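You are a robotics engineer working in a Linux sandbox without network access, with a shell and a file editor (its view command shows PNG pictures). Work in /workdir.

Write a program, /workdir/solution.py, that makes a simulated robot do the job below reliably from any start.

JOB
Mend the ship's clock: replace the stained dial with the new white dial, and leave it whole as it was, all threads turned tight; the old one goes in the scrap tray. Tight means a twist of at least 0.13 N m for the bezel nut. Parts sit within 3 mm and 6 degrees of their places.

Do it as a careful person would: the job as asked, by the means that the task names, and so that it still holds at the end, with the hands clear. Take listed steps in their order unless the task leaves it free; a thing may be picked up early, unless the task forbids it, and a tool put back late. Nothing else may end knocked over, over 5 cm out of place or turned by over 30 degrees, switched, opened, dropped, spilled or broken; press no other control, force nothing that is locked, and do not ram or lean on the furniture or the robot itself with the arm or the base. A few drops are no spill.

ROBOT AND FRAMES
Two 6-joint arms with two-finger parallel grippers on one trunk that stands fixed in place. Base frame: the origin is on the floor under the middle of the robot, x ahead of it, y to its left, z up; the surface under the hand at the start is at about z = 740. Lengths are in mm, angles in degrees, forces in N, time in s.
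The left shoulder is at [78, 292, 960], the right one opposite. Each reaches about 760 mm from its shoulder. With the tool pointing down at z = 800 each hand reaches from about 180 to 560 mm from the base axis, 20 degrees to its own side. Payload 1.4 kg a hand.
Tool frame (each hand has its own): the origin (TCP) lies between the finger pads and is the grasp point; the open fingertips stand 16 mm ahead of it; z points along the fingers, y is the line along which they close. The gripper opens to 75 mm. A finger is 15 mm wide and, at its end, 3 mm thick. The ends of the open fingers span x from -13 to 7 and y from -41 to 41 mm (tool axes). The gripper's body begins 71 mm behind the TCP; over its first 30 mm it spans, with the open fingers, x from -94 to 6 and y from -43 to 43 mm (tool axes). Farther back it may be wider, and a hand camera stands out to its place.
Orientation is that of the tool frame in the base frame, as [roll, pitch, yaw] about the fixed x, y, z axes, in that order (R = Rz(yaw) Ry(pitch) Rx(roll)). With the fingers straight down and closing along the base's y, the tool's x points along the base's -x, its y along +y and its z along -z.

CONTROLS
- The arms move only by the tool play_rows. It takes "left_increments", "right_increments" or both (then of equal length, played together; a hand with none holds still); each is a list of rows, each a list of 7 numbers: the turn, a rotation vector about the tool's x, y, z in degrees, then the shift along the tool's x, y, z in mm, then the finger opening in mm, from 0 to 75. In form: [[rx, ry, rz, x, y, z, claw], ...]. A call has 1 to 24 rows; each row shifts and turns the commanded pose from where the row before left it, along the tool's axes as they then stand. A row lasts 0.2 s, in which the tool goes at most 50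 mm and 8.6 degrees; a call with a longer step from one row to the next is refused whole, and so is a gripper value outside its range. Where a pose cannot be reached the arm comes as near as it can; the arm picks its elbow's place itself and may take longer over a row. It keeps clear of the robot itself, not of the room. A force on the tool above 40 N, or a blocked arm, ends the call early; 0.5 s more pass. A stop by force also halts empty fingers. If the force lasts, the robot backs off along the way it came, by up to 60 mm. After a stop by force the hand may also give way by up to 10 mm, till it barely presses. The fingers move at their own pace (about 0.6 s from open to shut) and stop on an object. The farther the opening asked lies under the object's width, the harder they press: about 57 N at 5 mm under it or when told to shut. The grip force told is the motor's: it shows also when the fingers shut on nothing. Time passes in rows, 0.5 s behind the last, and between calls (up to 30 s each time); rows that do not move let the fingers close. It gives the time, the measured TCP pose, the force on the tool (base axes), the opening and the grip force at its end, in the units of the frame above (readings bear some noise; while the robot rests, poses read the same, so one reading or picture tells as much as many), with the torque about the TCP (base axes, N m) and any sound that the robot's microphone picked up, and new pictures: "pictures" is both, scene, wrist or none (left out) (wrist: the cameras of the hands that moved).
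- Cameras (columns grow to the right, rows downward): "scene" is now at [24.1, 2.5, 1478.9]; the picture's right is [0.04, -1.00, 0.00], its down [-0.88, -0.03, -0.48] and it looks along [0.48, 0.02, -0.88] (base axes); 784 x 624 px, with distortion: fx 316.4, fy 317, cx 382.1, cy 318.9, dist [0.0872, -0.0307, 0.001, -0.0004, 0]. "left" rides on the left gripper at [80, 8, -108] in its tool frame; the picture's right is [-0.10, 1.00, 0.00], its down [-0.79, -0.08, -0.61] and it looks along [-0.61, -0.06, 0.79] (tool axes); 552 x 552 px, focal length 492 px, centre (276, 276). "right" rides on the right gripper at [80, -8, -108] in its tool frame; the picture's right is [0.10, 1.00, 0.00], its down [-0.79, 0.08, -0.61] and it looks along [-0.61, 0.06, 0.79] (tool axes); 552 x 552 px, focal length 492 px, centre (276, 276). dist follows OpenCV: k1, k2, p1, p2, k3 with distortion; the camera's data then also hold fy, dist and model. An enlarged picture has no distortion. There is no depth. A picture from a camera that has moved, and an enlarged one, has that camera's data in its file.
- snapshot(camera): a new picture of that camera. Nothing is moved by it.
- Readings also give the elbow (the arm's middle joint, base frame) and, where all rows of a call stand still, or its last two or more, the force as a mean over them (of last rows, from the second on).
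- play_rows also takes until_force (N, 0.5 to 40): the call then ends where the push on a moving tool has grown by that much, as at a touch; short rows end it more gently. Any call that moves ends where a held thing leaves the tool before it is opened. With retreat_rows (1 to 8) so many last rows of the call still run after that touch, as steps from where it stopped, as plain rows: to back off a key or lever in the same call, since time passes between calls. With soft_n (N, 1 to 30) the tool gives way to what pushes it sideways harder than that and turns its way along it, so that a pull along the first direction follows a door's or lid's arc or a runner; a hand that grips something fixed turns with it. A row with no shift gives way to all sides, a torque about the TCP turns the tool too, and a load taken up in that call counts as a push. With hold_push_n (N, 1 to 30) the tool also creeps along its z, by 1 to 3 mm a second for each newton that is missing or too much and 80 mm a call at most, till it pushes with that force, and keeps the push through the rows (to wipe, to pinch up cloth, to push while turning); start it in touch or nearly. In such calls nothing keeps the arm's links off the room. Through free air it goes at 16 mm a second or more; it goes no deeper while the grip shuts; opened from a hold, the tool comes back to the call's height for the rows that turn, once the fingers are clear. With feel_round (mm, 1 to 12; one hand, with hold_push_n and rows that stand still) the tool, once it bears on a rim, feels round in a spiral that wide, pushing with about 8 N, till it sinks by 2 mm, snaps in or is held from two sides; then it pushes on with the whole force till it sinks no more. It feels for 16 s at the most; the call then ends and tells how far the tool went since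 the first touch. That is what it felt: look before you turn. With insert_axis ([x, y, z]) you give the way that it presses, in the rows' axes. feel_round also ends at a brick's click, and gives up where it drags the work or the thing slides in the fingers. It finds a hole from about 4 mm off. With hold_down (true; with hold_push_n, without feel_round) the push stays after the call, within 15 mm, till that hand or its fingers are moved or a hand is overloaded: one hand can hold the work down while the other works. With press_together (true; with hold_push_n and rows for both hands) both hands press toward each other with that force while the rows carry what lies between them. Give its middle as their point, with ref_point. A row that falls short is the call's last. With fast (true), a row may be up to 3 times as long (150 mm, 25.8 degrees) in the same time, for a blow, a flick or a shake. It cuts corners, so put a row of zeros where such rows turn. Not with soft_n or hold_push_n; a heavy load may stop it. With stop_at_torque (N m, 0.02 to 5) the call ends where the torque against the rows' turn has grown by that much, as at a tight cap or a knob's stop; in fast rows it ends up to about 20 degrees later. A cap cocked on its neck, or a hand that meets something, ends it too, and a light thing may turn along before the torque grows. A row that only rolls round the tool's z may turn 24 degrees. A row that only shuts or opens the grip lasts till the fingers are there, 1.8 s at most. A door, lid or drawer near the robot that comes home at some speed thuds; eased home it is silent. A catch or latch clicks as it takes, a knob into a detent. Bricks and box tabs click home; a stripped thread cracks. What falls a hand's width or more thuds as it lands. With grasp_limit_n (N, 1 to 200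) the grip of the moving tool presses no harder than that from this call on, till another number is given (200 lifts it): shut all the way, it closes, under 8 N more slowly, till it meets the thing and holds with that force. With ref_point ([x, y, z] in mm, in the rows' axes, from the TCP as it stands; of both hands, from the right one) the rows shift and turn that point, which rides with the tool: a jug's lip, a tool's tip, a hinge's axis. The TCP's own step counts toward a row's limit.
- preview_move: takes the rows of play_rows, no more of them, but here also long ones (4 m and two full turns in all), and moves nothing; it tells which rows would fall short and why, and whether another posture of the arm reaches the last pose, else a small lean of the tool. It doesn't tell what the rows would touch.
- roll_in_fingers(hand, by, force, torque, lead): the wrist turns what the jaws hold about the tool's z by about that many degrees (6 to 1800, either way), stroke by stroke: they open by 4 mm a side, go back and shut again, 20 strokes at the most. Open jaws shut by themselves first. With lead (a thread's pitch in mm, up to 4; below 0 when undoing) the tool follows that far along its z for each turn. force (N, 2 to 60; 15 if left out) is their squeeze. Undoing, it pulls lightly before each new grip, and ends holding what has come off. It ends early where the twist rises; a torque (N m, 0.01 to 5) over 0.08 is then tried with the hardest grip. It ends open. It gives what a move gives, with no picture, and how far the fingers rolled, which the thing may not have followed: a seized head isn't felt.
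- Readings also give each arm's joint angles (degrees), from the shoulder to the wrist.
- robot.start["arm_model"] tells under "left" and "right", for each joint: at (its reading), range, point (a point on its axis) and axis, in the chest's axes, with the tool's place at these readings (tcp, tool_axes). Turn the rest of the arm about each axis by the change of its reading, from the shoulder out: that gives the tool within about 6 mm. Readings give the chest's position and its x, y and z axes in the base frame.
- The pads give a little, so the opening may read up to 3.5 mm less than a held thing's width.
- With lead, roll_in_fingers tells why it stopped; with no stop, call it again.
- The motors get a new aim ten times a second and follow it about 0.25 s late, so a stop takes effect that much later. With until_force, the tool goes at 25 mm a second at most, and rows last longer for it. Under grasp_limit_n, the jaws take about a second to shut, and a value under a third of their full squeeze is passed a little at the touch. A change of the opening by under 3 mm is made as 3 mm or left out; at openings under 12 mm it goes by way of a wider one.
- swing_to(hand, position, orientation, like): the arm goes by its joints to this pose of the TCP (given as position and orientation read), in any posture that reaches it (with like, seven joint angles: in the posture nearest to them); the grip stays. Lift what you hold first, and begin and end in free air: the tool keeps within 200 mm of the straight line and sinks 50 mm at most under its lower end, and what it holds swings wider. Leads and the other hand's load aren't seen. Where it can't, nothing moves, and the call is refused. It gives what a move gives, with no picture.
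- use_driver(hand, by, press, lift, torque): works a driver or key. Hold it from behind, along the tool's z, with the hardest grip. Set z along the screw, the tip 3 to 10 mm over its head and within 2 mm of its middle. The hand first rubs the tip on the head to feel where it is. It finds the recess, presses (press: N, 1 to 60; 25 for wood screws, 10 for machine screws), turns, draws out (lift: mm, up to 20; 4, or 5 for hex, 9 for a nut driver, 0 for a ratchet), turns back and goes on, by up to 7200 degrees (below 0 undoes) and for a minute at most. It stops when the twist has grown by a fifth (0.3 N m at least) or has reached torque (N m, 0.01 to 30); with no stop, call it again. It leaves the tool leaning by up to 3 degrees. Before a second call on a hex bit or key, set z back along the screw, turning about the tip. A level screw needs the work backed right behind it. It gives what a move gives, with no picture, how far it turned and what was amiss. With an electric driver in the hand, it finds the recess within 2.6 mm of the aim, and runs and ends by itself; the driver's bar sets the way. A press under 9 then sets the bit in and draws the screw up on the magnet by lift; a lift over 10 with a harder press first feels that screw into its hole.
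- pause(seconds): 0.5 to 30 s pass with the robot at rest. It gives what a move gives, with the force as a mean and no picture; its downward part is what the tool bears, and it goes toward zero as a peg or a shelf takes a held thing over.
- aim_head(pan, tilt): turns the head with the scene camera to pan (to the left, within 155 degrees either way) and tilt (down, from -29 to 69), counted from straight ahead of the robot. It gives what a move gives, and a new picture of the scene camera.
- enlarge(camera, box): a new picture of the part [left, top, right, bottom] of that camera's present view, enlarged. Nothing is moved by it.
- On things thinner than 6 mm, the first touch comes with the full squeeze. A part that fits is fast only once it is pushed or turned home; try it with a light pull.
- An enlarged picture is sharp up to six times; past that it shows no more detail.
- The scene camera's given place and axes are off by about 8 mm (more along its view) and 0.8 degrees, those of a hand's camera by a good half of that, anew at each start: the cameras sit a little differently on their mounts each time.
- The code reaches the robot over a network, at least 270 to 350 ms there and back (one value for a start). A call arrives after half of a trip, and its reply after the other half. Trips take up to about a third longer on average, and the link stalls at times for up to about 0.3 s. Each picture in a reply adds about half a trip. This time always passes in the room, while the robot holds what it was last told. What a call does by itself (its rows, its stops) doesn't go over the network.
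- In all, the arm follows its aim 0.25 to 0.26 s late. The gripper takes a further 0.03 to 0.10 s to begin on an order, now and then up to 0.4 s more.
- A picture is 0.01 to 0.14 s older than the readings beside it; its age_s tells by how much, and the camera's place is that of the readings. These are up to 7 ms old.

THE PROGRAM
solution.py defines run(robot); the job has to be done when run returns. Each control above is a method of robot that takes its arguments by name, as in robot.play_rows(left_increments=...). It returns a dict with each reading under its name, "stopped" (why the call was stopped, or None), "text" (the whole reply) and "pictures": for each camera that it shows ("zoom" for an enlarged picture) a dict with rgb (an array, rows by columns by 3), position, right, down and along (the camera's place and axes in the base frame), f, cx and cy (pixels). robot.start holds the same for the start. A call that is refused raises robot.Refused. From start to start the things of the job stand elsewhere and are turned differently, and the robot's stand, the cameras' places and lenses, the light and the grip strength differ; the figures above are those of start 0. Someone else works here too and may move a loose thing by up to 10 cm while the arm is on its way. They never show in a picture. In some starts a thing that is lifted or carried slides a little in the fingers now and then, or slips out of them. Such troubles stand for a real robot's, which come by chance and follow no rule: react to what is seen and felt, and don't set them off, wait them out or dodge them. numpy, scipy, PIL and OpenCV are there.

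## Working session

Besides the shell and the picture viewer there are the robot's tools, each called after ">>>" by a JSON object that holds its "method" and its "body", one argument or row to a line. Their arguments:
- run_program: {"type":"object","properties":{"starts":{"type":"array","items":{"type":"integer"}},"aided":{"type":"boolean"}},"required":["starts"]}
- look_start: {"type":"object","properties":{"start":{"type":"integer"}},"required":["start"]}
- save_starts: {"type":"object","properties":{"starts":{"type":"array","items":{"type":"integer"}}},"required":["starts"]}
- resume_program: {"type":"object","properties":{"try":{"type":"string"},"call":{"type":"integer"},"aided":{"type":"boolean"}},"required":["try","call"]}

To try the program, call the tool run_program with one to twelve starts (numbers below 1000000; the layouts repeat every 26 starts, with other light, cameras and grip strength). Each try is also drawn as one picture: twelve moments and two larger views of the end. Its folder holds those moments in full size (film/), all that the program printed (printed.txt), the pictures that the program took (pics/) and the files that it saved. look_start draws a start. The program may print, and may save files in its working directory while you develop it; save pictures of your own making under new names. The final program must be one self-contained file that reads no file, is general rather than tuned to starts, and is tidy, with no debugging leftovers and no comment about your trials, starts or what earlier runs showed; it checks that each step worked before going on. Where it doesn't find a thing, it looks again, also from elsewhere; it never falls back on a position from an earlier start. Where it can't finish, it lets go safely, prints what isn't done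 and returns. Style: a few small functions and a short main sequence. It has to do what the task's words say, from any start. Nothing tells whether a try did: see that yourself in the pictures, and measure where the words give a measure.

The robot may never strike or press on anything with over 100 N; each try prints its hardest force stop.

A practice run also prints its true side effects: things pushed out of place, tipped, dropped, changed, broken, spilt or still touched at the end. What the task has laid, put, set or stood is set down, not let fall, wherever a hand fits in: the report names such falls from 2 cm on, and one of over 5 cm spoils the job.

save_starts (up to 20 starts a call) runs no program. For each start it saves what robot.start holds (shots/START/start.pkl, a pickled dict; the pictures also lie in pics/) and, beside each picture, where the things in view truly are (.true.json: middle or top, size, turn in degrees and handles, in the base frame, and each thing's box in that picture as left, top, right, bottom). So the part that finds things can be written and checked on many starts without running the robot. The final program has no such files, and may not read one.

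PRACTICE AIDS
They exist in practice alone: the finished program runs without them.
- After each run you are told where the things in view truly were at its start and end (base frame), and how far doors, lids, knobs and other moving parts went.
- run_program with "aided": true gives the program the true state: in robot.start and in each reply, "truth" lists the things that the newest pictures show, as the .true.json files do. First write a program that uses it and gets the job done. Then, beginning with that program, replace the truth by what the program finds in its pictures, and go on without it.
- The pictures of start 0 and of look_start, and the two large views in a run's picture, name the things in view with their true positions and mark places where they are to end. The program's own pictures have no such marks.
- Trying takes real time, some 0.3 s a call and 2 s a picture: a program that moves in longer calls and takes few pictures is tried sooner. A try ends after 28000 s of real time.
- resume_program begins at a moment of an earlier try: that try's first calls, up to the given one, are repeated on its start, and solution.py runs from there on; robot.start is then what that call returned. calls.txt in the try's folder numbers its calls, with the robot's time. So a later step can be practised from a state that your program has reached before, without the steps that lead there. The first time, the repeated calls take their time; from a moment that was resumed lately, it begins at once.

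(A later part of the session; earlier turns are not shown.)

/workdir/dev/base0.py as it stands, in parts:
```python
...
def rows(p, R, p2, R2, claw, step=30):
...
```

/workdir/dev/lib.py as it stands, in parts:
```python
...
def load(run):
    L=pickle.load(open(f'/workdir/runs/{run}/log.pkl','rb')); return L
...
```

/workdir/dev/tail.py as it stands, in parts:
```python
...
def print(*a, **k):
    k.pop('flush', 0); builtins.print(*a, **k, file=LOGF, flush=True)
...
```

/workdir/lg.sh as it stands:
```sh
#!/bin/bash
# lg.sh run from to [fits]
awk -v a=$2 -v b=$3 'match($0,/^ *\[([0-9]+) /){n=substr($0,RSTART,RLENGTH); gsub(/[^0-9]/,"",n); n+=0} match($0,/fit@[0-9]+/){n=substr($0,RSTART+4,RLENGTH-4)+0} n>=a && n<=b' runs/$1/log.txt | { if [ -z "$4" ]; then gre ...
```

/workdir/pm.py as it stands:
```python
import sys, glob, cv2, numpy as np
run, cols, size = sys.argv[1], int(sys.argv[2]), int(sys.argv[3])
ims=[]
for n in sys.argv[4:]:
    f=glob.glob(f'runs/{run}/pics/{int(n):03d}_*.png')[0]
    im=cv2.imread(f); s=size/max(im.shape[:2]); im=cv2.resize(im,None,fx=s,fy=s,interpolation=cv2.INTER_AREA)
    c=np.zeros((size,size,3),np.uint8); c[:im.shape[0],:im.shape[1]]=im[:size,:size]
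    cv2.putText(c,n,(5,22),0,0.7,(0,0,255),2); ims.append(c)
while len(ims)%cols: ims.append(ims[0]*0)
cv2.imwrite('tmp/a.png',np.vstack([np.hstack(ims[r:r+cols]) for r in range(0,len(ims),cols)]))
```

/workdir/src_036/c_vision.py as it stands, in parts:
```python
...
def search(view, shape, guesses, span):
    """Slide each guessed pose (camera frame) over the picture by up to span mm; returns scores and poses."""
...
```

View /workdir/tmp/b.png

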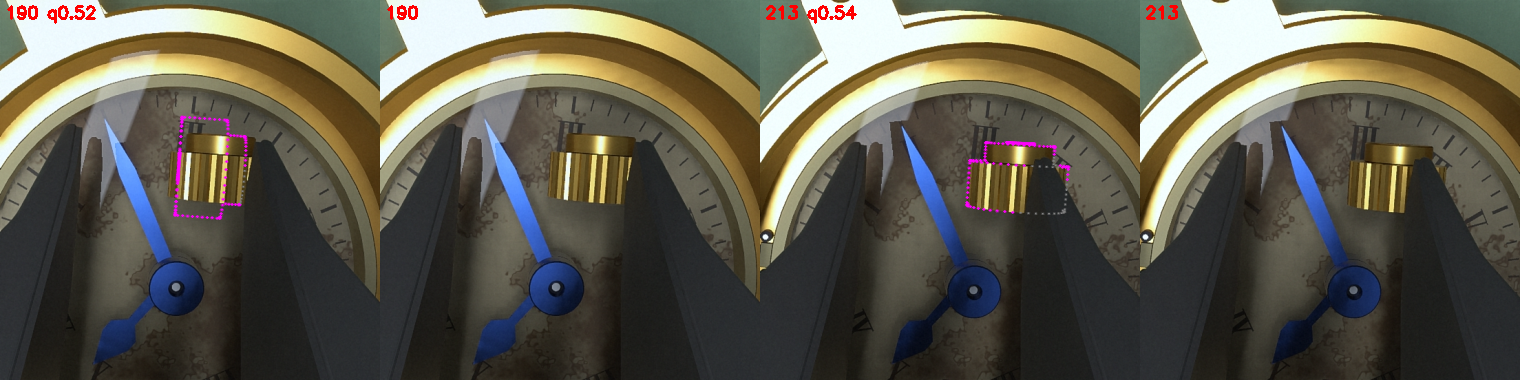

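```bash
cd /workdir && for s in 148 153; do ls runs/037_start$s/pics/*.png | xargs -n1 basename | sed 's/.png//; s/_zoom/z/; s/_left/L/; s/_right/R/; s/_scene/S/' | tr '\n' ' ' | cut -c400-; echo; done
```

```text
 290z 291L 294L 295z 297z 300z 302z 305z 308z 310z 317z 319z 320L 323z 324L 326z 327L 329z 330L 333z 334L 337z 338L 353L 354z 357L 358L 361z 363z 366z 369z 371z 373z 375z 377L 378L 380L 381z 383L 385L 398L 400L 408z 410z 411L 413z 414L 417z 418L 420z 421L 424z 425L 428z 429L 444L 445z 448L 449L 451L 452z 454L 456L 468L 470L 479z 481z 482L 484z 485L 487z 488L 490z 491L 494z 495L 499z 500L 522L 523L 526z 529z 531z 534z 536z 538z 540z 542L 543L 545L 546z 548L 550L 562L 565L 572z 574z 575L 577z 578L 580z 581L 583z 584L 587z 588L 591z 592L 607L 608z 611L 612L 614L 615z 617L 619L 631L 633L 642z 644z 645L 647z 648L 650z 651L 653z 654L 657z 658L 661z 662L 677L 678z 

 288z 289L 292L 293z 295z 297z 305z 307z 308L 310z 311L 313z 314L 316z 317L 321z 322L 325z 326L 334L 335z 339L 340L 342L 343z 345L 347L 359L 361L 369z 371z 372L 374z 375L 377z 378L 380z 381L 385z 386L 389z 390L 403L 404z 408L 409L 412z 415z 418z 421z 424z 427z 430z 432L 433L 435L 436z 438L 440L 453L 455L 469L 470L 472L 473z 475L 477L 491R 493R 500z 502z 503R 505z 506R 508z 509R 511z 512R 516z 517R 520z 521R 524z 525R 528z 529R 533z 534R 537z 538R 540z 541R 543z 544R 547z 548R 551z 552R 560R 561z 566L 567L 569L 570z 572L 574L 586L 588L 596z 598z 599L 602z 603L 605z 606L 608z 609L 612z 613L 616z 617L 630L 631z 634L 635L 639z 642z 645z 648z 651z 654z 656z 658L 659L 661L 662z 664L 666L 680L 682L 690z 692z 693L 695z 696L 698z 699L 701z 702L 705z 706L 710z 711L 724L 725z 728L 729L 731L 732z 734L 736L 748L 750L 759z 761z 762L 764z 765L 767z 768L 770z 771L 774z 775L 778z 779L 782z 783L 797L 798z 
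```

```bash
cd /workdir && python pm.py 037_start148 5 300 305 308 310 323 329 333 337 353 354 381 408 424 428 445 678 && cp tmp/a.png tmp/b.png; python pm.py 037_start153 5 300 369 377 380 385 389 404 412 436 473 500 516 524 551 561 798 && cp tmp/a.png tmp/c.png
```

```text
(no output)
```

View /workdir/tmp/b.png

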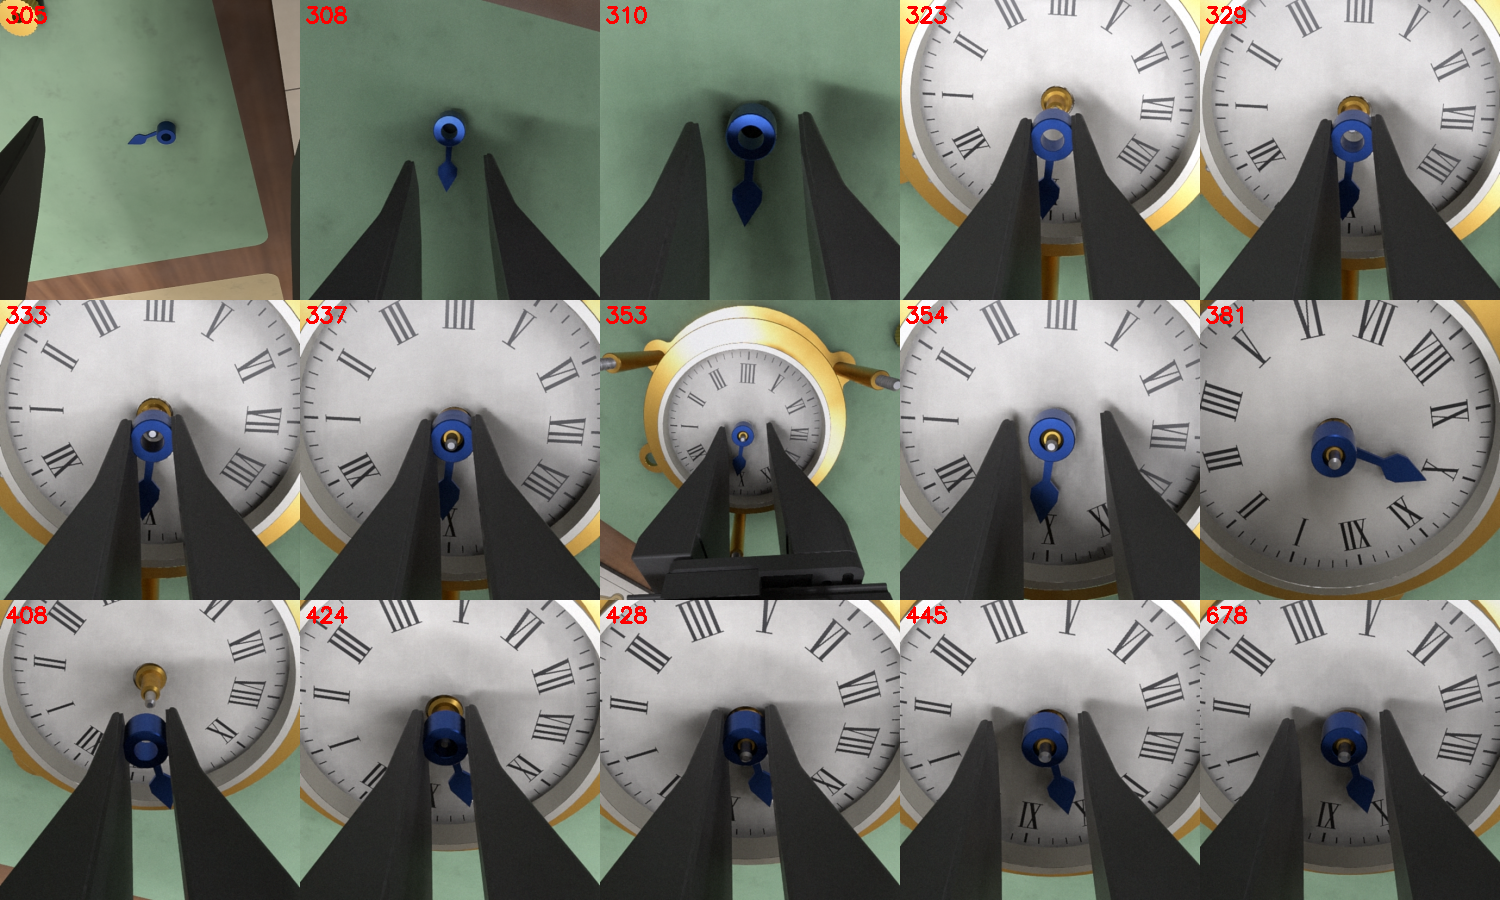

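View /workdir/tmp/c.png

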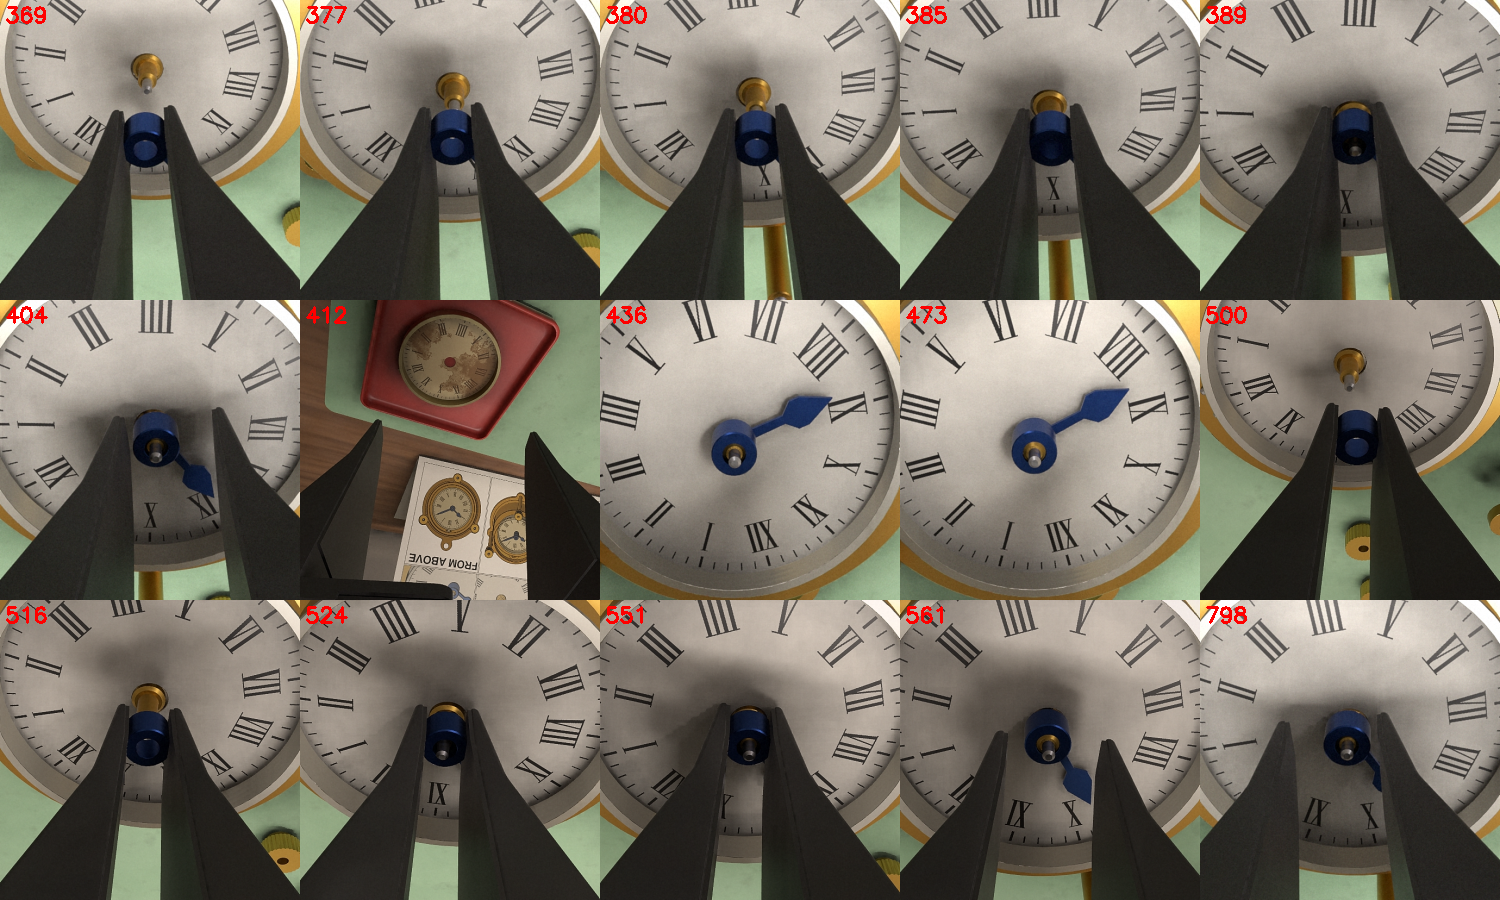

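```bash
cd /workdir && python pm.py 037_start153 5 300 288 293 295 297 305 307 310 313 316 321 325 335 339 343 347 && cp tmp/a.png tmp/c.png; python pm.py 037_start148 3 500 317 319 337 && cp tmp/a.png tmp/b.png; cat dev/pops.py dev/prys.py | head -40; grep -l "press rows" runs/*/log.txt | wc -l
```

```text
import sys,pickle,glob,re,numpy as np
np.set_printoptions(precision=1,suppress=True,linewidth=200)
for d in sorted(glob.glob('runs/01[6789]*')+glob.glob('runs/02*')):
    try: st,log=pickle.load(open(d+'/log.pkl','rb'))[:2]
    except Exception as e: continue
    for i,(name,k,r) in enumerate(log):
        if 'pop' in r['text']:
            side=next((x.split('_')[0] for x in k if 'increments' in x),None)
            if not side: continue
            j=i
            while j>0 and not(log[j][0]=='play_rows' and side+'_increments' in log[j][1] and abs(np.array(log[j][1][side+'_increments'])[:,:6]).sum()==0): j-=1
            z0=log[j][2][side+'_position'][2]
            print(d[5:],i+1,'z0 %.0f'%z0,' '.join('%s%d:%.1f/%.0fN'%('R' if abs(np.array(l[1][side+'_increments'])[:,1]).sum()>5 else '',len(l[1][side+'_increments']),l[2][side+'_position'][2]-z0,l[2][side+'_force'][2]) for l in log[j+1:i+1] if l[0]=='play_rows' and side+'_increments' in l[1]))
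import pickle,glob,sys,numpy as np
from scipy.spatial.transform import Rotation as R
np.set_printoptions(precision=1,suppress=True,linewidth=200)
def pose(r,s): return np.array(r[s+'_position']),R.from_euler('xyz',r[s+'_orientation'],degrees=True)
for f in sorted(glob.glob('runs/%s_start*/log.pkl'%sys.argv[1])):
    st,log,F=pickle.load(open(f,'rb'))[:3]; cnt=0
    for n,(name,a,r) in enumerate(x[:3] for x in log):
        if 'heard' in r['text'] and 'pop' in r['text'] and name=='play_rows':
            s='left' if 'left_increments' in a else 'right'
            k=n
            while log[k][0]=='play_rows' and abs(log[k][2][s+'_width']-11)<2.5 and k>n-14: k-=1
            k+=1
            if len(a[s+'_increments'])>4: continue
            p0,R0=pose(log[k][2],s); o=[]
            for j in range(k+1,n+3):
                if log[j][0]!='play_rows': break
                p,Rr=pose(log[j][2],s); h=[l for l in log[j][2]['text'].split('\n') if l.startswith('heard')]
                o.append('%.1f%s'%(-(R0.inv()*Rr).as_rotvec(degrees=True)[1],'('+h[0][7:]+')' if h else ''))
            cnt+=1
            if cnt<5: print(f[9:-8],n+1,'w%.1f'%log[k][2][s+'_width'],' '.join(o))
53
```

View /workdir/tmp/c.png

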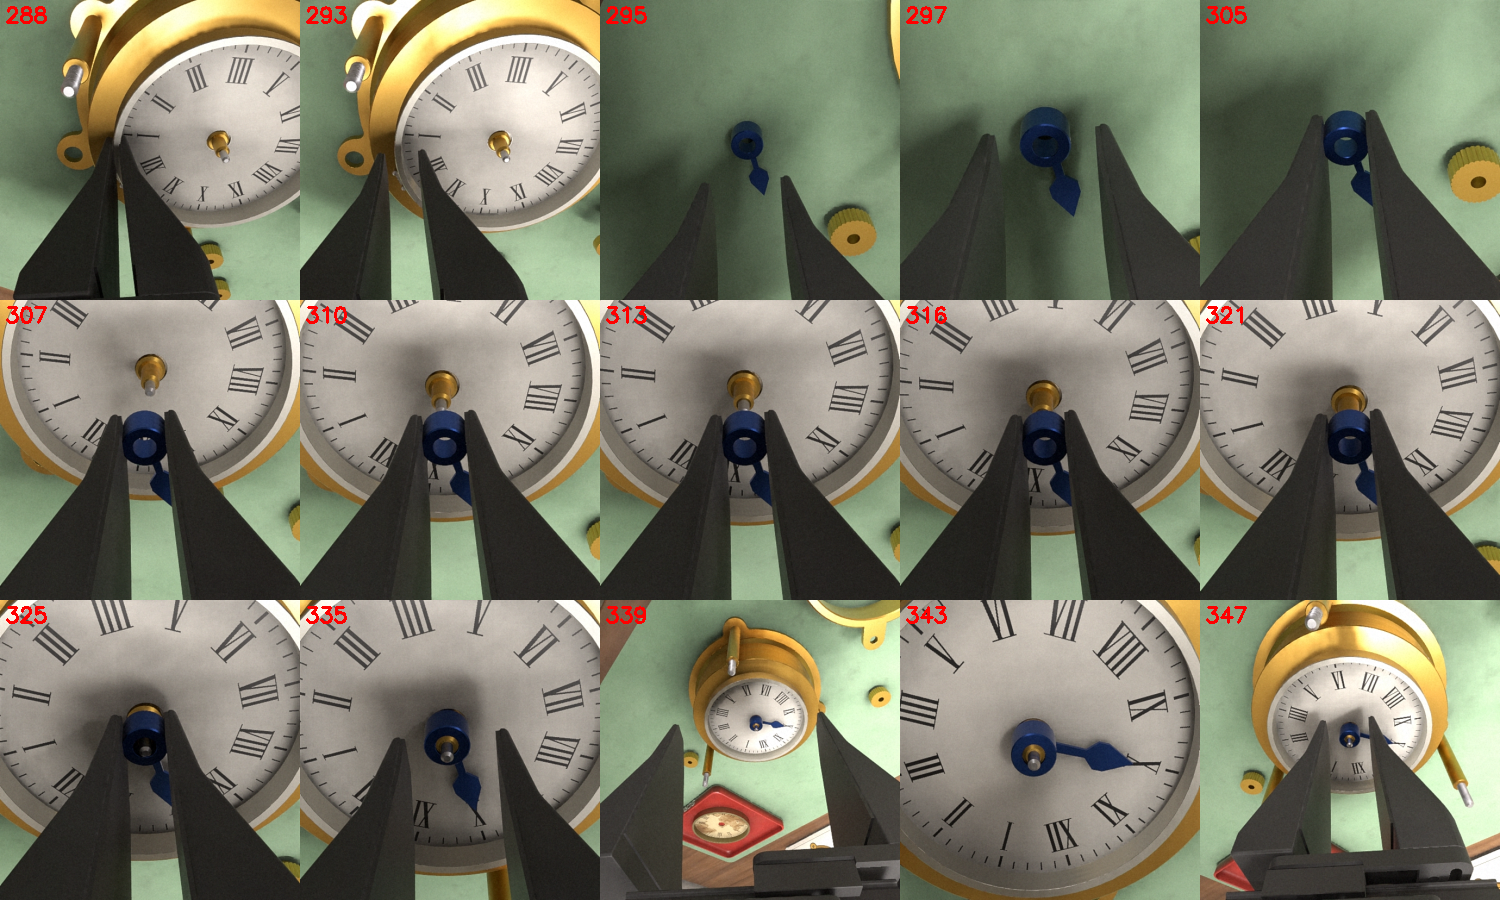

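View /workdir/tmp/b.png

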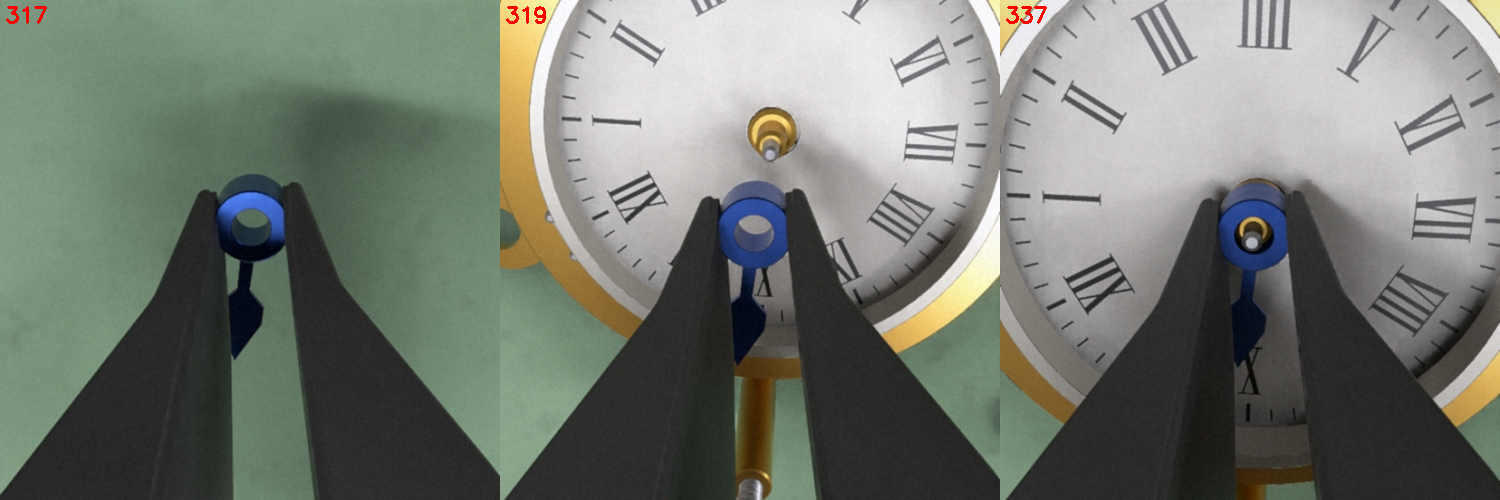

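```bash
cd /workdir && for s in 150; do ls runs/037_start$s/pics/*.png | xargs -n1 basename | sed 's/.png//; s/_zoom/z/; s/_left/L/; s/_right/R/; s/_scene/S/' | tr '\n' ' ' | cut -c800-; echo; done; grep -h -B1 -A1 "press rows" runs/03[0-4]*/log.txt | grep -E "press (hour|minute)" | cut -c1-150 | head -5; grep -h -E "^\[.*gauge (hour|minute) hand -> \[" runs/0[23]*/log.txt | sed -E 's/.*gauge (hour|minute) hand -> \[([^]]*)\].*/\1 \2/' | awk '{print $1, $4, $7}' | python -c "
import sys,numpy as np
R=[l.split() for l in sys.stdin]
for n in ('hour','minute'):
    a=np.array([[float(x) for x in r[1:]] for r in R if r[0]==n]); print(n,len(a)); print(np.sort(a[:,1]).round(1))
"
```

```text
 475z 476L 478z 479L 481z 482L 485z 486L 489z 490L 493L 494z 497L 499L 504L 511L 516L 522L 527L 532L 533L 536L 537z 539L 541L 545L 550L 559L 560z 562z 564z 571z 573z 574L 576z 577L 579z 580L 582z 583L 587z 588L 591L 592z 594L 596L 600L 605L 611L 618L 619z 621z 623z 632z 634z 636z 643z 645z 646L 648z 649L 651z 652L 654z 655L 658z 659L 662L 663z 665L 667L 671L 677L 682L 689L 690z 

hour 95
[-9.7 -6.  -4.  -3.5 -3.  -1.4 -1.3 -1.3 -1.3 -1.2 -1.1 -1.1 -1.1 -0.8
 -0.8 -0.8 -0.8 -0.7 -0.6 -0.6 -0.6 -0.6 -0.5 -0.5 -0.4 -0.4 -0.4 -0.4
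 -0.3 -0.3 -0.3 -0.3 -0.3 -0.3 -0.2 -0.2 -0.1 -0.1 -0.1 -0.1 -0.1 -0.1
 -0.1 -0.  -0.  -0.  -0.   0.   0.   0.   0.1  0.1  0.1  0.2  0.2  0.2
  0.2  0.2  0.2  0.2  0.3  0.3  0.4  0.4  0.4  0.5  0.5  0.5  0.6  0.6
  0.6  0.6  0.6  0.6  0.7  0.8  0.8  0.8  0.9  1.   1.   1.1  1.1  1.1
  1.1  1.2  1.3  1.3  1.4  3.6  4.2 11.1 11.6 21.9 22.1]
minute 89
[-22.6  -6.7  -0.9  -0.8  -0.8  -0.7  -0.6  -0.6  -0.5  -0.4  -0.4  -0.4
  -0.4  -0.4  -0.3  -0.3  -0.3  -0.3  -0.3  -0.3  -0.3  -0.3  -0.2  -0.2
  -0.2  -0.2  -0.2  -0.2  -0.2  -0.2  -0.1  -0.1  -0.1  -0.1  -0.1  -0.1
  -0.   -0.   -0.    0.    0.    0.    0.    0.1   0.1   0.1   0.1   0.1
   0.1   0.1   0.2   0.2   0.2   0.2   0.2   0.2   0.2   0.2   0.3   0.3
   0.3   0.3   0.3   0.3   0.3   0.4   0.4   0.5   0.6   0.6   0.6   0.7
   0.7   0.7   0.7   0.7   0.8   1.2   1.3   1.4   1.7   2.4   2.5   2.6
   2.8   6.2   6.2   6.5   6.6]
```

```bash
cd /workdir && python pm.py 037_start150 5 300 475 481 485 489 494 497 499 511 532 537 539 545 550 560 562 && cp tmp/a.png tmp/c.png; grep -E "^\[.*gauge (hour|minute) hand -> \[" runs/0[23]*/log.txt | sed -E 's/runs.([0-9a-z_]*).log.txt:\[([0-9]+).*gauge (hour|minute) hand -> \[([^]]*)\].*/\1 \2 \3 \4/' | awk '($9>2||$9<-2){print}'
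```

```text
024_start11 179 minute  -0.88   0.14  -5.91  -0.01   0.11 -22.55
027_start15 331 hour -0.11  0.49  0.37 -0.75  0.85 -5.99
027_start15 366 hour -0.06 -0.1   0.27 -0.19  0.19 -9.73
027_start16 486 hour  0.35  0.    0.39 -0.73  0.38 -3.04
028_start1 365 minute  0.44  0.03 -0.74 -0.28  0.52  6.17
028_start1 372 minute  0.12  0.29 -0.84  0.24  0.12  6.22
028_start1 467 minute  0.6  -0.41 -0.99  0.22  0.5   2.43
028_start16 176 minute -0.06 -0.51  2.21  0.84 -0.56 -6.66
030_start58 340 minute  0.25 -0.28  0.32 -0.29  0.05  6.6 
030_start58 347 minute  0.3  -0.32  0.74  0.08  0.4   6.49
030_start63 336 minute  0.23 -0.06  0.34  0.31  1.05  2.54
030_start65 344 minute  0.1  -0.09 -0.16  0.02 -0.18  2.57
030_start73 332 hour -0.16 -0.1   1.42  0.55  0.52  3.58
030_start73 339 hour -0.39  0.02  1.    0.72 -0.01  4.24
030_start73 498 hour -0.47  0.11  1.83  0.18 -0.55 11.55
030_start73 505 hour  0.36  0.14  2.12  0.25  0.49 11.09
030_start73 572 hour -0.38  0.05  1.77  0.03 -0.41 21.92
030_start73 579 hour -0.35  0.15  2.75 -0.39  0.07 22.09
030_start73 736 hour -0.46  0.13  1.15  0.02  0.07 -4.04
030_start73 743 hour -0.46  0.11  1.41 -0.11  0.21 -3.51
030_start75 320 minute  0.55  0.01 -1.34 -0.23  0.35  2.76
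```

View /workdir/tmp/c.png

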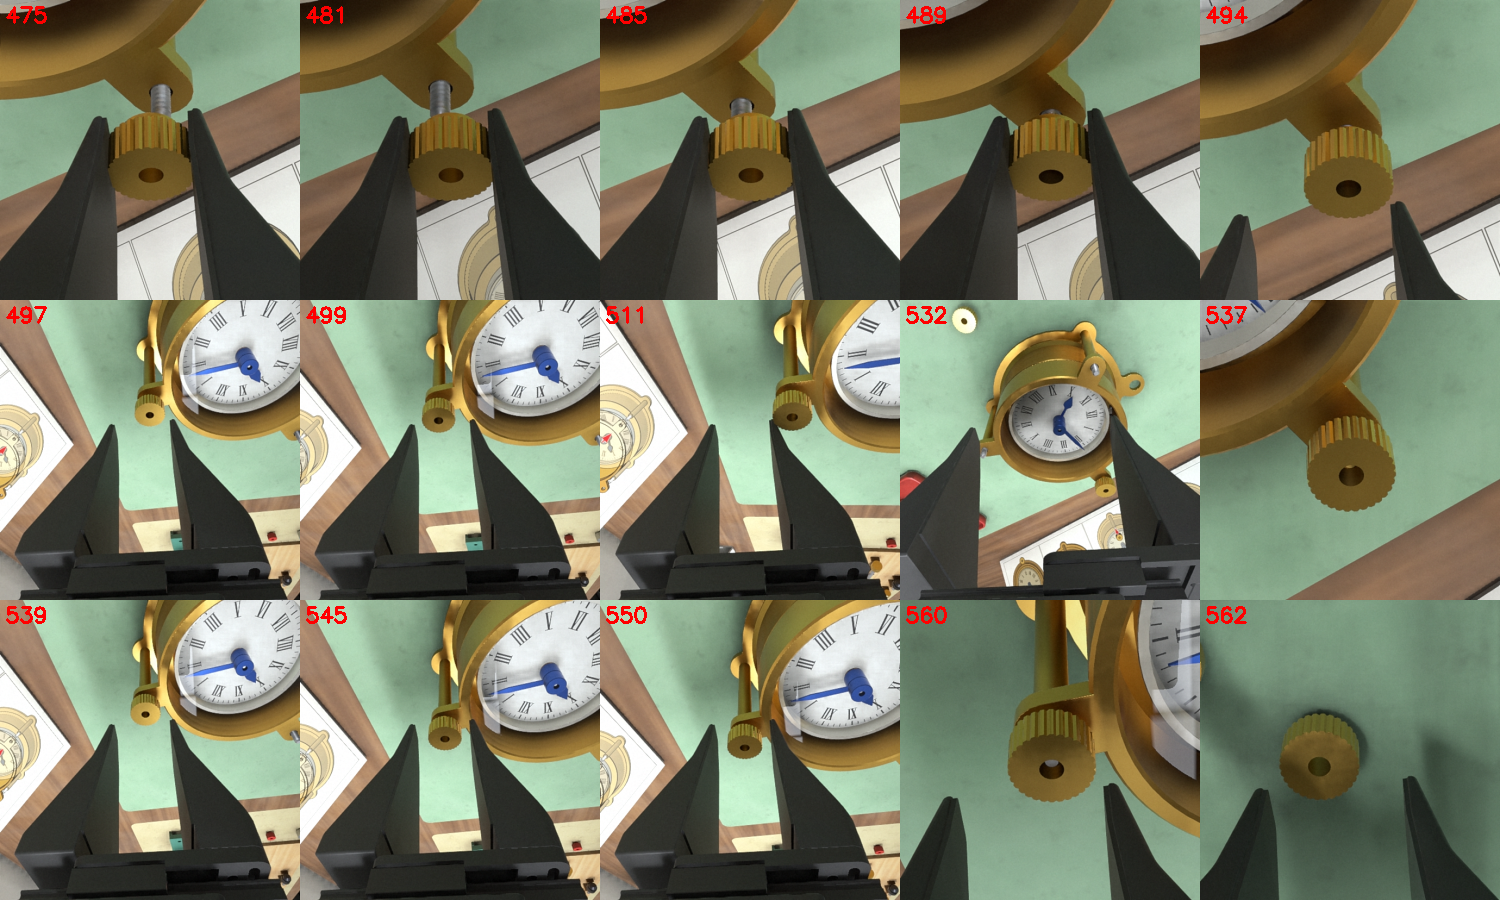

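```bash
cd /workdir && for a in "027_start15 300 331" "028_start1 335 365" "030_start58 312 340" "030_start73 300 332"; do echo "== $a"; W=175 ./lg.sh $a | grep -E "take |guide|press|gauge|DONE" | sed -E 's/ tip .* head / head /; s/aim-read.* F / F /'; done
```

```text
== 027_start15 300 331
[318] take hour hand rel[0.02 0.09 0.55 -0. -0. 0. ] h=0.5 head -122.5 z [0.62 0.72]  F [-0.59, 0.27, 3.12] w 11.5 59.3
[331] gauge hour hand -> [-0.11 0.49 0.37 -0.75 0.85 -5.99] head -48.4 z [3.65 -4.08]  F [-3.18, 2.92, -1.12] w 74.8 0.1
== 028_start1 335 365
[342] guide minute hand rel[-0.38 -0.91 15.1 -0.8 1.01 -0.03] h=15.1 head -76.1 z [1.19 -7.69]  F [-3.4, 0.9, -0.6] w 11.5 5
[345] guide minute hand rel[-2. -0.27 7.58 -0.74 3.05 -0.03] h=7.6 head -76.2 z [1.36 -7.56]  F [-6.1, 2.8, -0.6] w 11.5 57
[348] guide minute hand rel[0.15 0.36 7.48 -1.02 2.82 0.14] h=7.5 head -76.3 z [1.5 -8.18]  F [-1.9, 0.1, -0.4] w 11.5 57.2
[352] guide minute hand rel[-0.75 0.12 2.52 -0.81 2.31 1.33] h=2.5 head -76.1 z [1.97 -8.2 ]  F [-7.5, 4.5, 0.6] w 11.2 57.2
[353] press rows 4 [-0.63 0.22 1.92 -0.82 2.3 1.4 ] h=1.9 F [1.3, -0.9, 4.8]
[354] press rows 4 [-0.59 0.21 1.54 -0.72 2.2 1.46] h=1.5 F [1.6, -0.9, 8.2]
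[355] press rows 4 [-0.66 0.09 0.77 -0.61 2.1 1.48] h=0.8 F [-7.4, 3.2, 10.2]
[356] press rows 4 [-0.72 0.33 0.68 -0.52 2.1 1.54] h=0.7 F [-1.3, -0.3, 14.3]
[357] press rows 4 [-0.71 -0.07 -0.1 -0.52 2. 1.64] h=-0.1 F [-7.4, 5.1, 15.7]
[358] press rows 4 [-0.54 0.07 -0.18 -0.42 1.9 1.69] h=-0.2 F [-4.0, 1.3, 18.8]
[359] press rows 4 [-0.49 0.42 -0.87 -0.32 1.9 1.83] h=-0.9 F [-4.5, 2.9, 22.9]
[360] press rows 4 [-0.69 0.1 -1.99 -0.43 1.99 2.06] h=-2.0 F [-8.1, 3.5, 24.8]
[361] press head -75.7 z [2.66 -8.36]  F [-7.5, 4.7, -0.4] w 11.2 57.0
[365] gauge minute hand -> [0.44 0.03 -0.74 -0.28 0.52 6.17] head -76.0 z [2.19 -8.08]  F [-0.5, 0.2, -0.8] w 23.1 0.0
== 030_start58 312 340
[315] take minute hand rel[179.08 -78.06 -52.49 0.12 -0.02 -4.13] h=-52.5 head -60.0 z [0.58 0.01]  F [1.47, -4.46, 3.23] w
[323] guide minute hand rel[-3.14 -2.11 15.23 -0.25 0.44 0.16] h=15.2 head -58.8 z [-0.11 -0.21]  F [0.6, -1.1, -0.6] w 11.
[326] guide minute hand rel[-0.64 1.45 11.29 0.13 0.41 0.25] h=11.3 head -58.8 z [0.53 -0.34]  F [0.7, -0.2, 0.7] w 11.6 5
[329] guide minute hand rel[-2.59 -0.73 7.55 -0.31 0.1 4.81] h=7.6 head -59.0 z [0.23 -0.53]  F [-0.8, 0.0, 0.1] w 11.3 57.9
[333] guide minute hand rel[-0.01 -0.1 2.44 -1.61 -0.22 5.52] h=2.5 head -63.7 z [-0.42 -1.32]  F [-0.3, 0.7, 1.9] w 11.0 58
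[334] press rows 4 [0.02 -0.1 1.05 -1.61 -0.32 5.42] h=1.2 F [-0.9, -0.3, 8.2]
[335] press rows 4 [0.26 -0.21 -0.46 -1.71 -0.22 5.37] h=-0.4 F [-2.3, 0.8, 14.3]
[336] press head -64.0 z [-0.21 -1.09]  F [0.0, 1.8, 2.4] w 11.0 58.2
[340] gauge minute hand -> [0.25 -0.28 0.32 -0.29 0.05 6.6 ] head -64.2 z [0.04 -0.95]  F [-0.5, 0.9, 0.0] w 22.9 0.1
== 030_start73 300 332
[301] guide hour hand rel[1.65 1.77 23.58 0.62 -0.14 0.53] h=23.6 head 35.8 z [1.04 1.29]  F [-4.7, 3.2, -1.0] w 11.5 58.9
[304] guide hour hand rel[-1.39 1.63 16.82 0.44 0.54 -0.2 ] h=16.8 head 35.1 z [0.77 0.63]  F [-1.0, 0.4, -0.8] w 11.5 59.1
[307] guide hour hand rel[-0.53 -1.34 18.49 -0.27 0.06 -0.07] h=18.5 head 35.3 z [1.46 0.37]  F [1.2, -1.1, -0.2] w 11.5 58
[311] guide hour hand rel[-0.51 0.8 8.69 0.19 0.21 -0.4 ] h=8.7 head 35.6 z [1.2 0.62]  F [0.8, -1.1, -0.3] w 11.5 59.0
[315] guide hour hand rel[0.11 -0.11 1.59 -0.32 0. -0.54] h=1.6 head 35.8 z [1.53 0.47]  F [-0.2, 0.4, -0.5] w 11.5 59.1
[316] press rows 4 [0.31 -0.79 0.26 -0.53 -0.07 -0.48] h=0.3 F [2.8, -0.7, 4.0]
[317] press rows 4 [-0.24 -0.85 -0.34 -0.72 0.06 -0.5 ] h=-0.3 F [2.3, -1.6, 5.6]
[318] press rows 4 [-1.37 -0.89 -1.02 -0.87 0.4 -0.71] h=-1.0 F [1.9, -0.2, 10.6]
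[319] press rows 4 [-2.51 -1.14 -1.58 -0.99 0.93 -0.79] h=-1.6 F [1.5, 0.1, 12.6]
[320] press rows 4 [-2.67 -1.32 -2.27 -1.07 1.05 -0.79] h=-2.3 F [1.6, 0.8, 16.0]
[321] press rows 4 [-2.94 -1.24 -2.78 -1.45 1.21 -0.8 ] h=-2.8 F [-1.4, 2.6, 18.7]
[322] press rows 4 [-2.83 -1.36 -3.65 -1.61 1.55 -0.89] h=-3.7 F [-5.3, 5.6, 20.1]
[323] press rows 4 [-2.99 -1.49 -4.04 -1.59 1.65 -0.88] h=-4.0 F [-6.4, 6.7, 23.4]
[324] press rows 4 [-2.98 -1.41 -4.72 -1.56 1.85 -0.88] h=-4.7 F [-5.5, 6.1, 26.6]
[325] press rows 4 [-3.41 -1.14 -7.04 -1.35 2.54 -1.14] h=-7.0 F [-6.9, 7.4, 30.5]
[326] press rows 4 [-4.01 0.08 -10.16 -0.97 2.99 -1.21] h=-10.2 F [-6.9, 8.6, 32.0]
[327] press rows 4 [-3.62 -0.81 1.61 -1.47 3.69 -1.3 ] h=1.6 F [2.8, -2.1, 1.3]
[328] press head 35.2 z [-0.2 -2.94]  F [-3.2, 4.5, 5.5] w 11.5 59.3
[332] gauge hour hand -> [-0.16 -0.1 1.42 0.55 0.52 3.58] head 35.3 z [0.29 -1.98]  F [-1.8, 0.5, -0.7] w 22.6 0.1
```

```bash
cd /workdir && cat > dev/snaps.py <<'E'
import re,glob,sys
for f in sorted(glob.glob('runs/0[234]*/log.txt')):
    if len(sys.argv)>1 and not any(a in f for a in sys.argv[1:]): continue
    out=[];cur=[];name='';z=''
    for l in open(f):
        m=re.search(r'guide (hour|minute) hand.* z \[([^\]]*)\]',l)
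        if m: name=m[1][0]; z=[float(x) for x in m[2].split()]
        m=re.search(r'press rows.*h=([-\d.]+) F \[([^\]]*)\]',l)
        if m: cur.append((float(m[1]),[float(x) for x in m[2].split(',')]))
        elif re.search(r'\] press ',l) and cur:
            out.append('%s:%dx F%.0f side%.0f h%.1f>%.1f lean%.0f'%(name,len(cur),max(c[1][2] for c in cur),max((c[1][0]**2+c[1][1]**2)**.5 for c in cur),cur[0][0],min(c[0] for c in cur),(z[0]**2+z[1]**2)**.5)); cur=[]
        elif 'not snapped' in l: out.append('NOSNAP')
        elif 'hand does not sit' in l: out.append('SIT')
    if out: print(f[5:-8].replace('_start','/'),' | '.join(out)[:230])
E
python dev/snaps.py
```

```text
Traceback (most recent call last):
  File "/workdir/dev/snaps.py", line 11, in <module>
    out.append('%s:%dx F%.0f side%.0f h%.1f>%.1f lean%.0f'%(name,len(cur),max(c[1][2] for c in cur),max((c[1][0]**2+c[1][1]**2)**.5 for c in cur),cur[0][0],min(c[0] for c in cur),(z[0]**2+z[1]**2)**.5)); cur=[]
                                                                                                                                                                                    ~^^^
IndexError: string index out of range
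```

```bash
cd /workdir && sed -i "s/name='';z=''/name='';z=[0,0]/" dev/snaps.py && python dev/snaps.py
```

```text
020/0 :4x F18 side4 h1.6>-0.3 lean0 | :3x F14 side3 h-0.5>-1.7 lean0
020/11 :4x F19 side3 h1.7>0.1 lean0 | :3x F14 side1 h0.9>-0.6 lean0
020/16 :7x F19 side4 h1.4>-1.8 lean0 | :5x F15 side2 h1.4>-0.9 lean0
020/3 :3x F10 side2 h0.3>-1.5 lean0 | :38x F31 side7 h2.3>-4.7 lean0
020/6 :5x F15 side5 h1.5>-1.0 lean0 | :1x F12 side2 h0.9>0.9 lean0
021/1 h:7x F20 side5 h1.5>-1.0 lean1
021/17 h:28x F27 side8 h2.0>-5.2 lean4 | m:13x F28 side6 h2.0>-5.2 lean3
021/4 h:6x F21 side2 h0.6>-2.0 lean2 | m:5x F20 side2 h1.3>-1.2 lean0
021/6 h:7x F17 side8 h2.3>-1.5 lean1 | m:2x F11 side2 h1.9>0.5 lean1
021/8 h:5x F20 side6 h1.1>-1.3 lean2 | m:6x F21 side2 h1.8>-0.9 lean2
025/12 h:4x F14 side2 h1.3>-0.9 lean1 | m:6x F20 side5 h1.6>-1.7 lean2
025/14 h:5x F20 side5 h1.1>-1.9 lean2 | m:3x F17 side3 h1.8>-0.1 lean1
025/18 h:7x F26 side8 h0.5>-3.6 lean2 | m:2x F9 side5 h0.9>-0.6 lean1
025/5 h:3x F12 side2 h1.0>-1.2 lean1 | m:4x F18 side3 h0.9>-1.9 lean1
027/1 h:6x F20 side7 h1.2>-1.5 lean1 | m:7x F20 side5 h1.7>-1.6 lean8
027/13 h:9x F31 side11 h1.3>-6.3 lean0 | m:6x F19 side4 h2.2>-1.7 lean1
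027/14 h:4x F21 side3 h1.1>-1.2 lean2 | m:3x F17 side1 h1.0>-0.6 lean1
027/17 h:8x F26 side7 h1.1>-5.1 lean8 | m:3x F10 side2 h1.5>-1.3 lean2
027/19 h:6x F21 side6 h1.3>-2.4 lean2
027/21 h:6x F20 side4 h0.9>-3.1 lean1 | m:4x F14 side5 h1.7>-0.9 lean1
027/24 h:5x F30 side6 h1.4>-4.1 lean1
027/6 h:3x F11 side4 h2.4>0.2 lean2 | m:2x F14 side2 h1.0>-0.0 lean1
028/1 h:5x F17 side4 h1.8>-1.1 lean2 | m:8x F25 side9 h1.9>-2.0 lean8 | SIT | m:8x F25 side7 h-0.0>-4.0 lean7
028/16 h:6x F20 side7 h1.2>-3.0 lean2 | m:4x F13 side2 h1.5>-1.2 lean8
028/24 h:5x F28 side7 h0.7>-4.5 lean1 | m:3x F17 side2 h2.0>-1.1 lean0
028/52 h:7x F30 side7 h1.3>-4.4 lean2 | m:3x F13 side2 h1.6>-0.3 lean0
028/55 h:3x F12 side1 h1.3>-0.3 lean0 | m:6x F23 side2 h2.1>-1.2 lean1
028/56 h:6x F28 side7 h1.0>-2.1 lean9 | m:4x F16 side2 h1.6>-0.4 lean1
028/57 h:4x F16 side3 h0.0>-2.0 lean1 | m:3x F12 side4 h0.7>-1.2 lean1
028/59 h:5x F20 side2 h0.8>-2.4 lean0 | m:3x F14 side2 h1.9>-0.2 lean1
028/60 h:5x F24 side4 h1.7>-0.7 lean1 | m:2x F15 side1 h3.0>1.7 lean1
028/61 h:6x F21 side4 h1.1>-2.5 lean1 | m:4x F13 side4 h1.2>-1.5 lean1
028/62 h:6x F29 side8 h1.6>-2.2 lean2 | m:6x F27 side4 h1.1>-2.8 lean1
030/58 h:5x F15 side3 h0.6>-2.2 lean1 | m:2x F14 side2 h1.2>-0.4 lean1 | SIT | m:2x F14 side1 h2.5>1.1 lean2
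030/63 h:5x F24 side4 h1.3>-0.7 lean1 | m:5x F27 side11 h2.1>-7.0 lean24
030/64 h:5x F21 side5 h1.2>-1.8 lean0 | m:4x F15 side5 h2.1>-0.7 lean1
030/65 h:7x F23 side8 h0.9>-3.5 lean0 | m:6x F21 side3 h1.4>-2.4 lean9
030/66 h:5x F20 side4 h1.5>-1.5 lean1 | m:5x F28 side4 h2.0>-0.4 lean1
030/68 h:5x F17 side3 h3.3>-0.2 lean2 | m:7x F25 side8 h1.8>-2.2 lean17
030/69 h:5x F16 side3 h0.9>-3.1 lean7 | m:9x F30 side8 h2.4>-6.6 lean2
030/70 h:3x F12 side4 h1.1>-0.6 lean1 | m:6x F23 side3 h1.0>-2.0 lean1
030/72 h:5x F16 side7 h0.9>-2.3 lean2 | m:4x F15 side5 h1.9>-1.0 lean2
030/73 h:12x F32 side11 h0.3>-10.2 lean2 | NOSNAP | h:12x F31 side11 h2.7>-8.5 lean2 | NOSNAP | h:12x F32 side10 h1.8>-8.4 lean3 | SIT | h:11x F31 side9 h1.6>-7.1 lean3 | SIT | h:12x F31 side8 h0.6>-7.7 lean0 | NOSNAP | h:12x F32 side11 
030/75 h:4x F17 side4 h0.9>-2.0 lean0 | m:5x F24 side3 h1.8>-2.1 lean5
030/77 h:6x F26 side4 h1.8>-0.5 lean9 | m:4x F17 side3 h2.9>0.9 lean2
034/100 h:4x F17 side3 h1.1>-1.0 lean1 | m:6x F24 side2 h2.0>-1.4 lean1
034/82 h:6x F25 side4 h0.8>-2.3 lean1 | m:7x F29 side4 h1.2>-2.2 lean1
034/85 h:5x F20 side2 h1.0>-2.4 lean2 | m:5x F19 side3 h2.4>-1.0 lean2
034/86 h:4x F18 side2 h1.8>-0.2 lean1 | m:3x F13 side3 h1.2>-0.6 lean1
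034/87 h:5x F18 side4 h1.4>-2.2 lean1 | m:5x F19 side4 h1.8>-2.0 lean1
034/89 h:4x F19 side3 h1.5>-0.4 lean1 | m:2x F12 side2 h1.5>0.4 lean0
034/90 h:7x F23 side6 h1.6>-1.9 lean2 | m:6x F21 side3 h1.5>-1.4 lean1
034/98 h:3x F11 side2 h0.7>-1.2 lean1 | m:3x F11 side5 h1.1>-0.9 lean1
```

```bash
cd /workdir && grep -E "^[a-z_]+: |GAVE|ALL DONE|DONE.*hand" runs/030_start73/log.txt | cut -c1-200; python dev/snaps.py 030_start73 | cut -c1-400; diff <(grep -A8 "def press" src_030/f_job.py) <(grep -A8 "def press" src/f_job.py); python - <<'E'
import pickle
st,log=pickle.load(open('/workdir/runs/030_start73/log.pkl','rb'))[:2]
for n in (320,325,326,327):
    name,k,r=log[n-1][:3]
    print(n,name,[[round(x,1) for x in row] for row in list(k.values())[0]]); print(r['text'][:900] if n==327 else (r['left_position'],r['left_force'],r['right_position'],r['right_force']))
E
```

```text
[151 434s 1571r] DONE [('clock case', [451, 8, 783], -101, 0), ('minute hand', [332, -54, 744], 8, 0)] [318.64 -62.5  738.66   0.26   0.07  37.08]
[184 499s 1759r] DONE [('clock case', [451, 8, 783], -101, 0), ('hour hand', [346, 224, 744], -154, 0)] [334.81 230.21 739.28   0.2    0.39  -9.36]
scrap: stopped in row 5 (right hand): the held thing left the tool; the commanded pose is now the measured one
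install: the hour hand has not snapped on
install: the hour hand has not snapped on
install: the hour hand does not sit right
install: the hour hand does not sit right
install: the hour hand has not snapped on
install: the hour hand does not sit right
install: the hour hand has not snapped on
[807 1755s 6402r] GAVE UP install has failed for the hour hand
030/73 h:12x F32 side11 h0.3>-10.2 lean2 | NOSNAP | h:12x F31 side11 h2.7>-8.5 lean2 | NOSNAP | h:12x F32 side10 h1.8>-8.4 lean3 | SIT | h:11x F31 side9 h1.6>-7.1 lean3 | SIT | h:12x F31 side8 h0.6>-7.7 lean0 | NOSNAP | h:12x F32 side11 Traceback (most recent call last):
  File "<stdin>", line 2, in <module>
FileNotFoundError: [Errno 2] No such file or directory: '/workdir/runs/030_start73/log.pkl'
```

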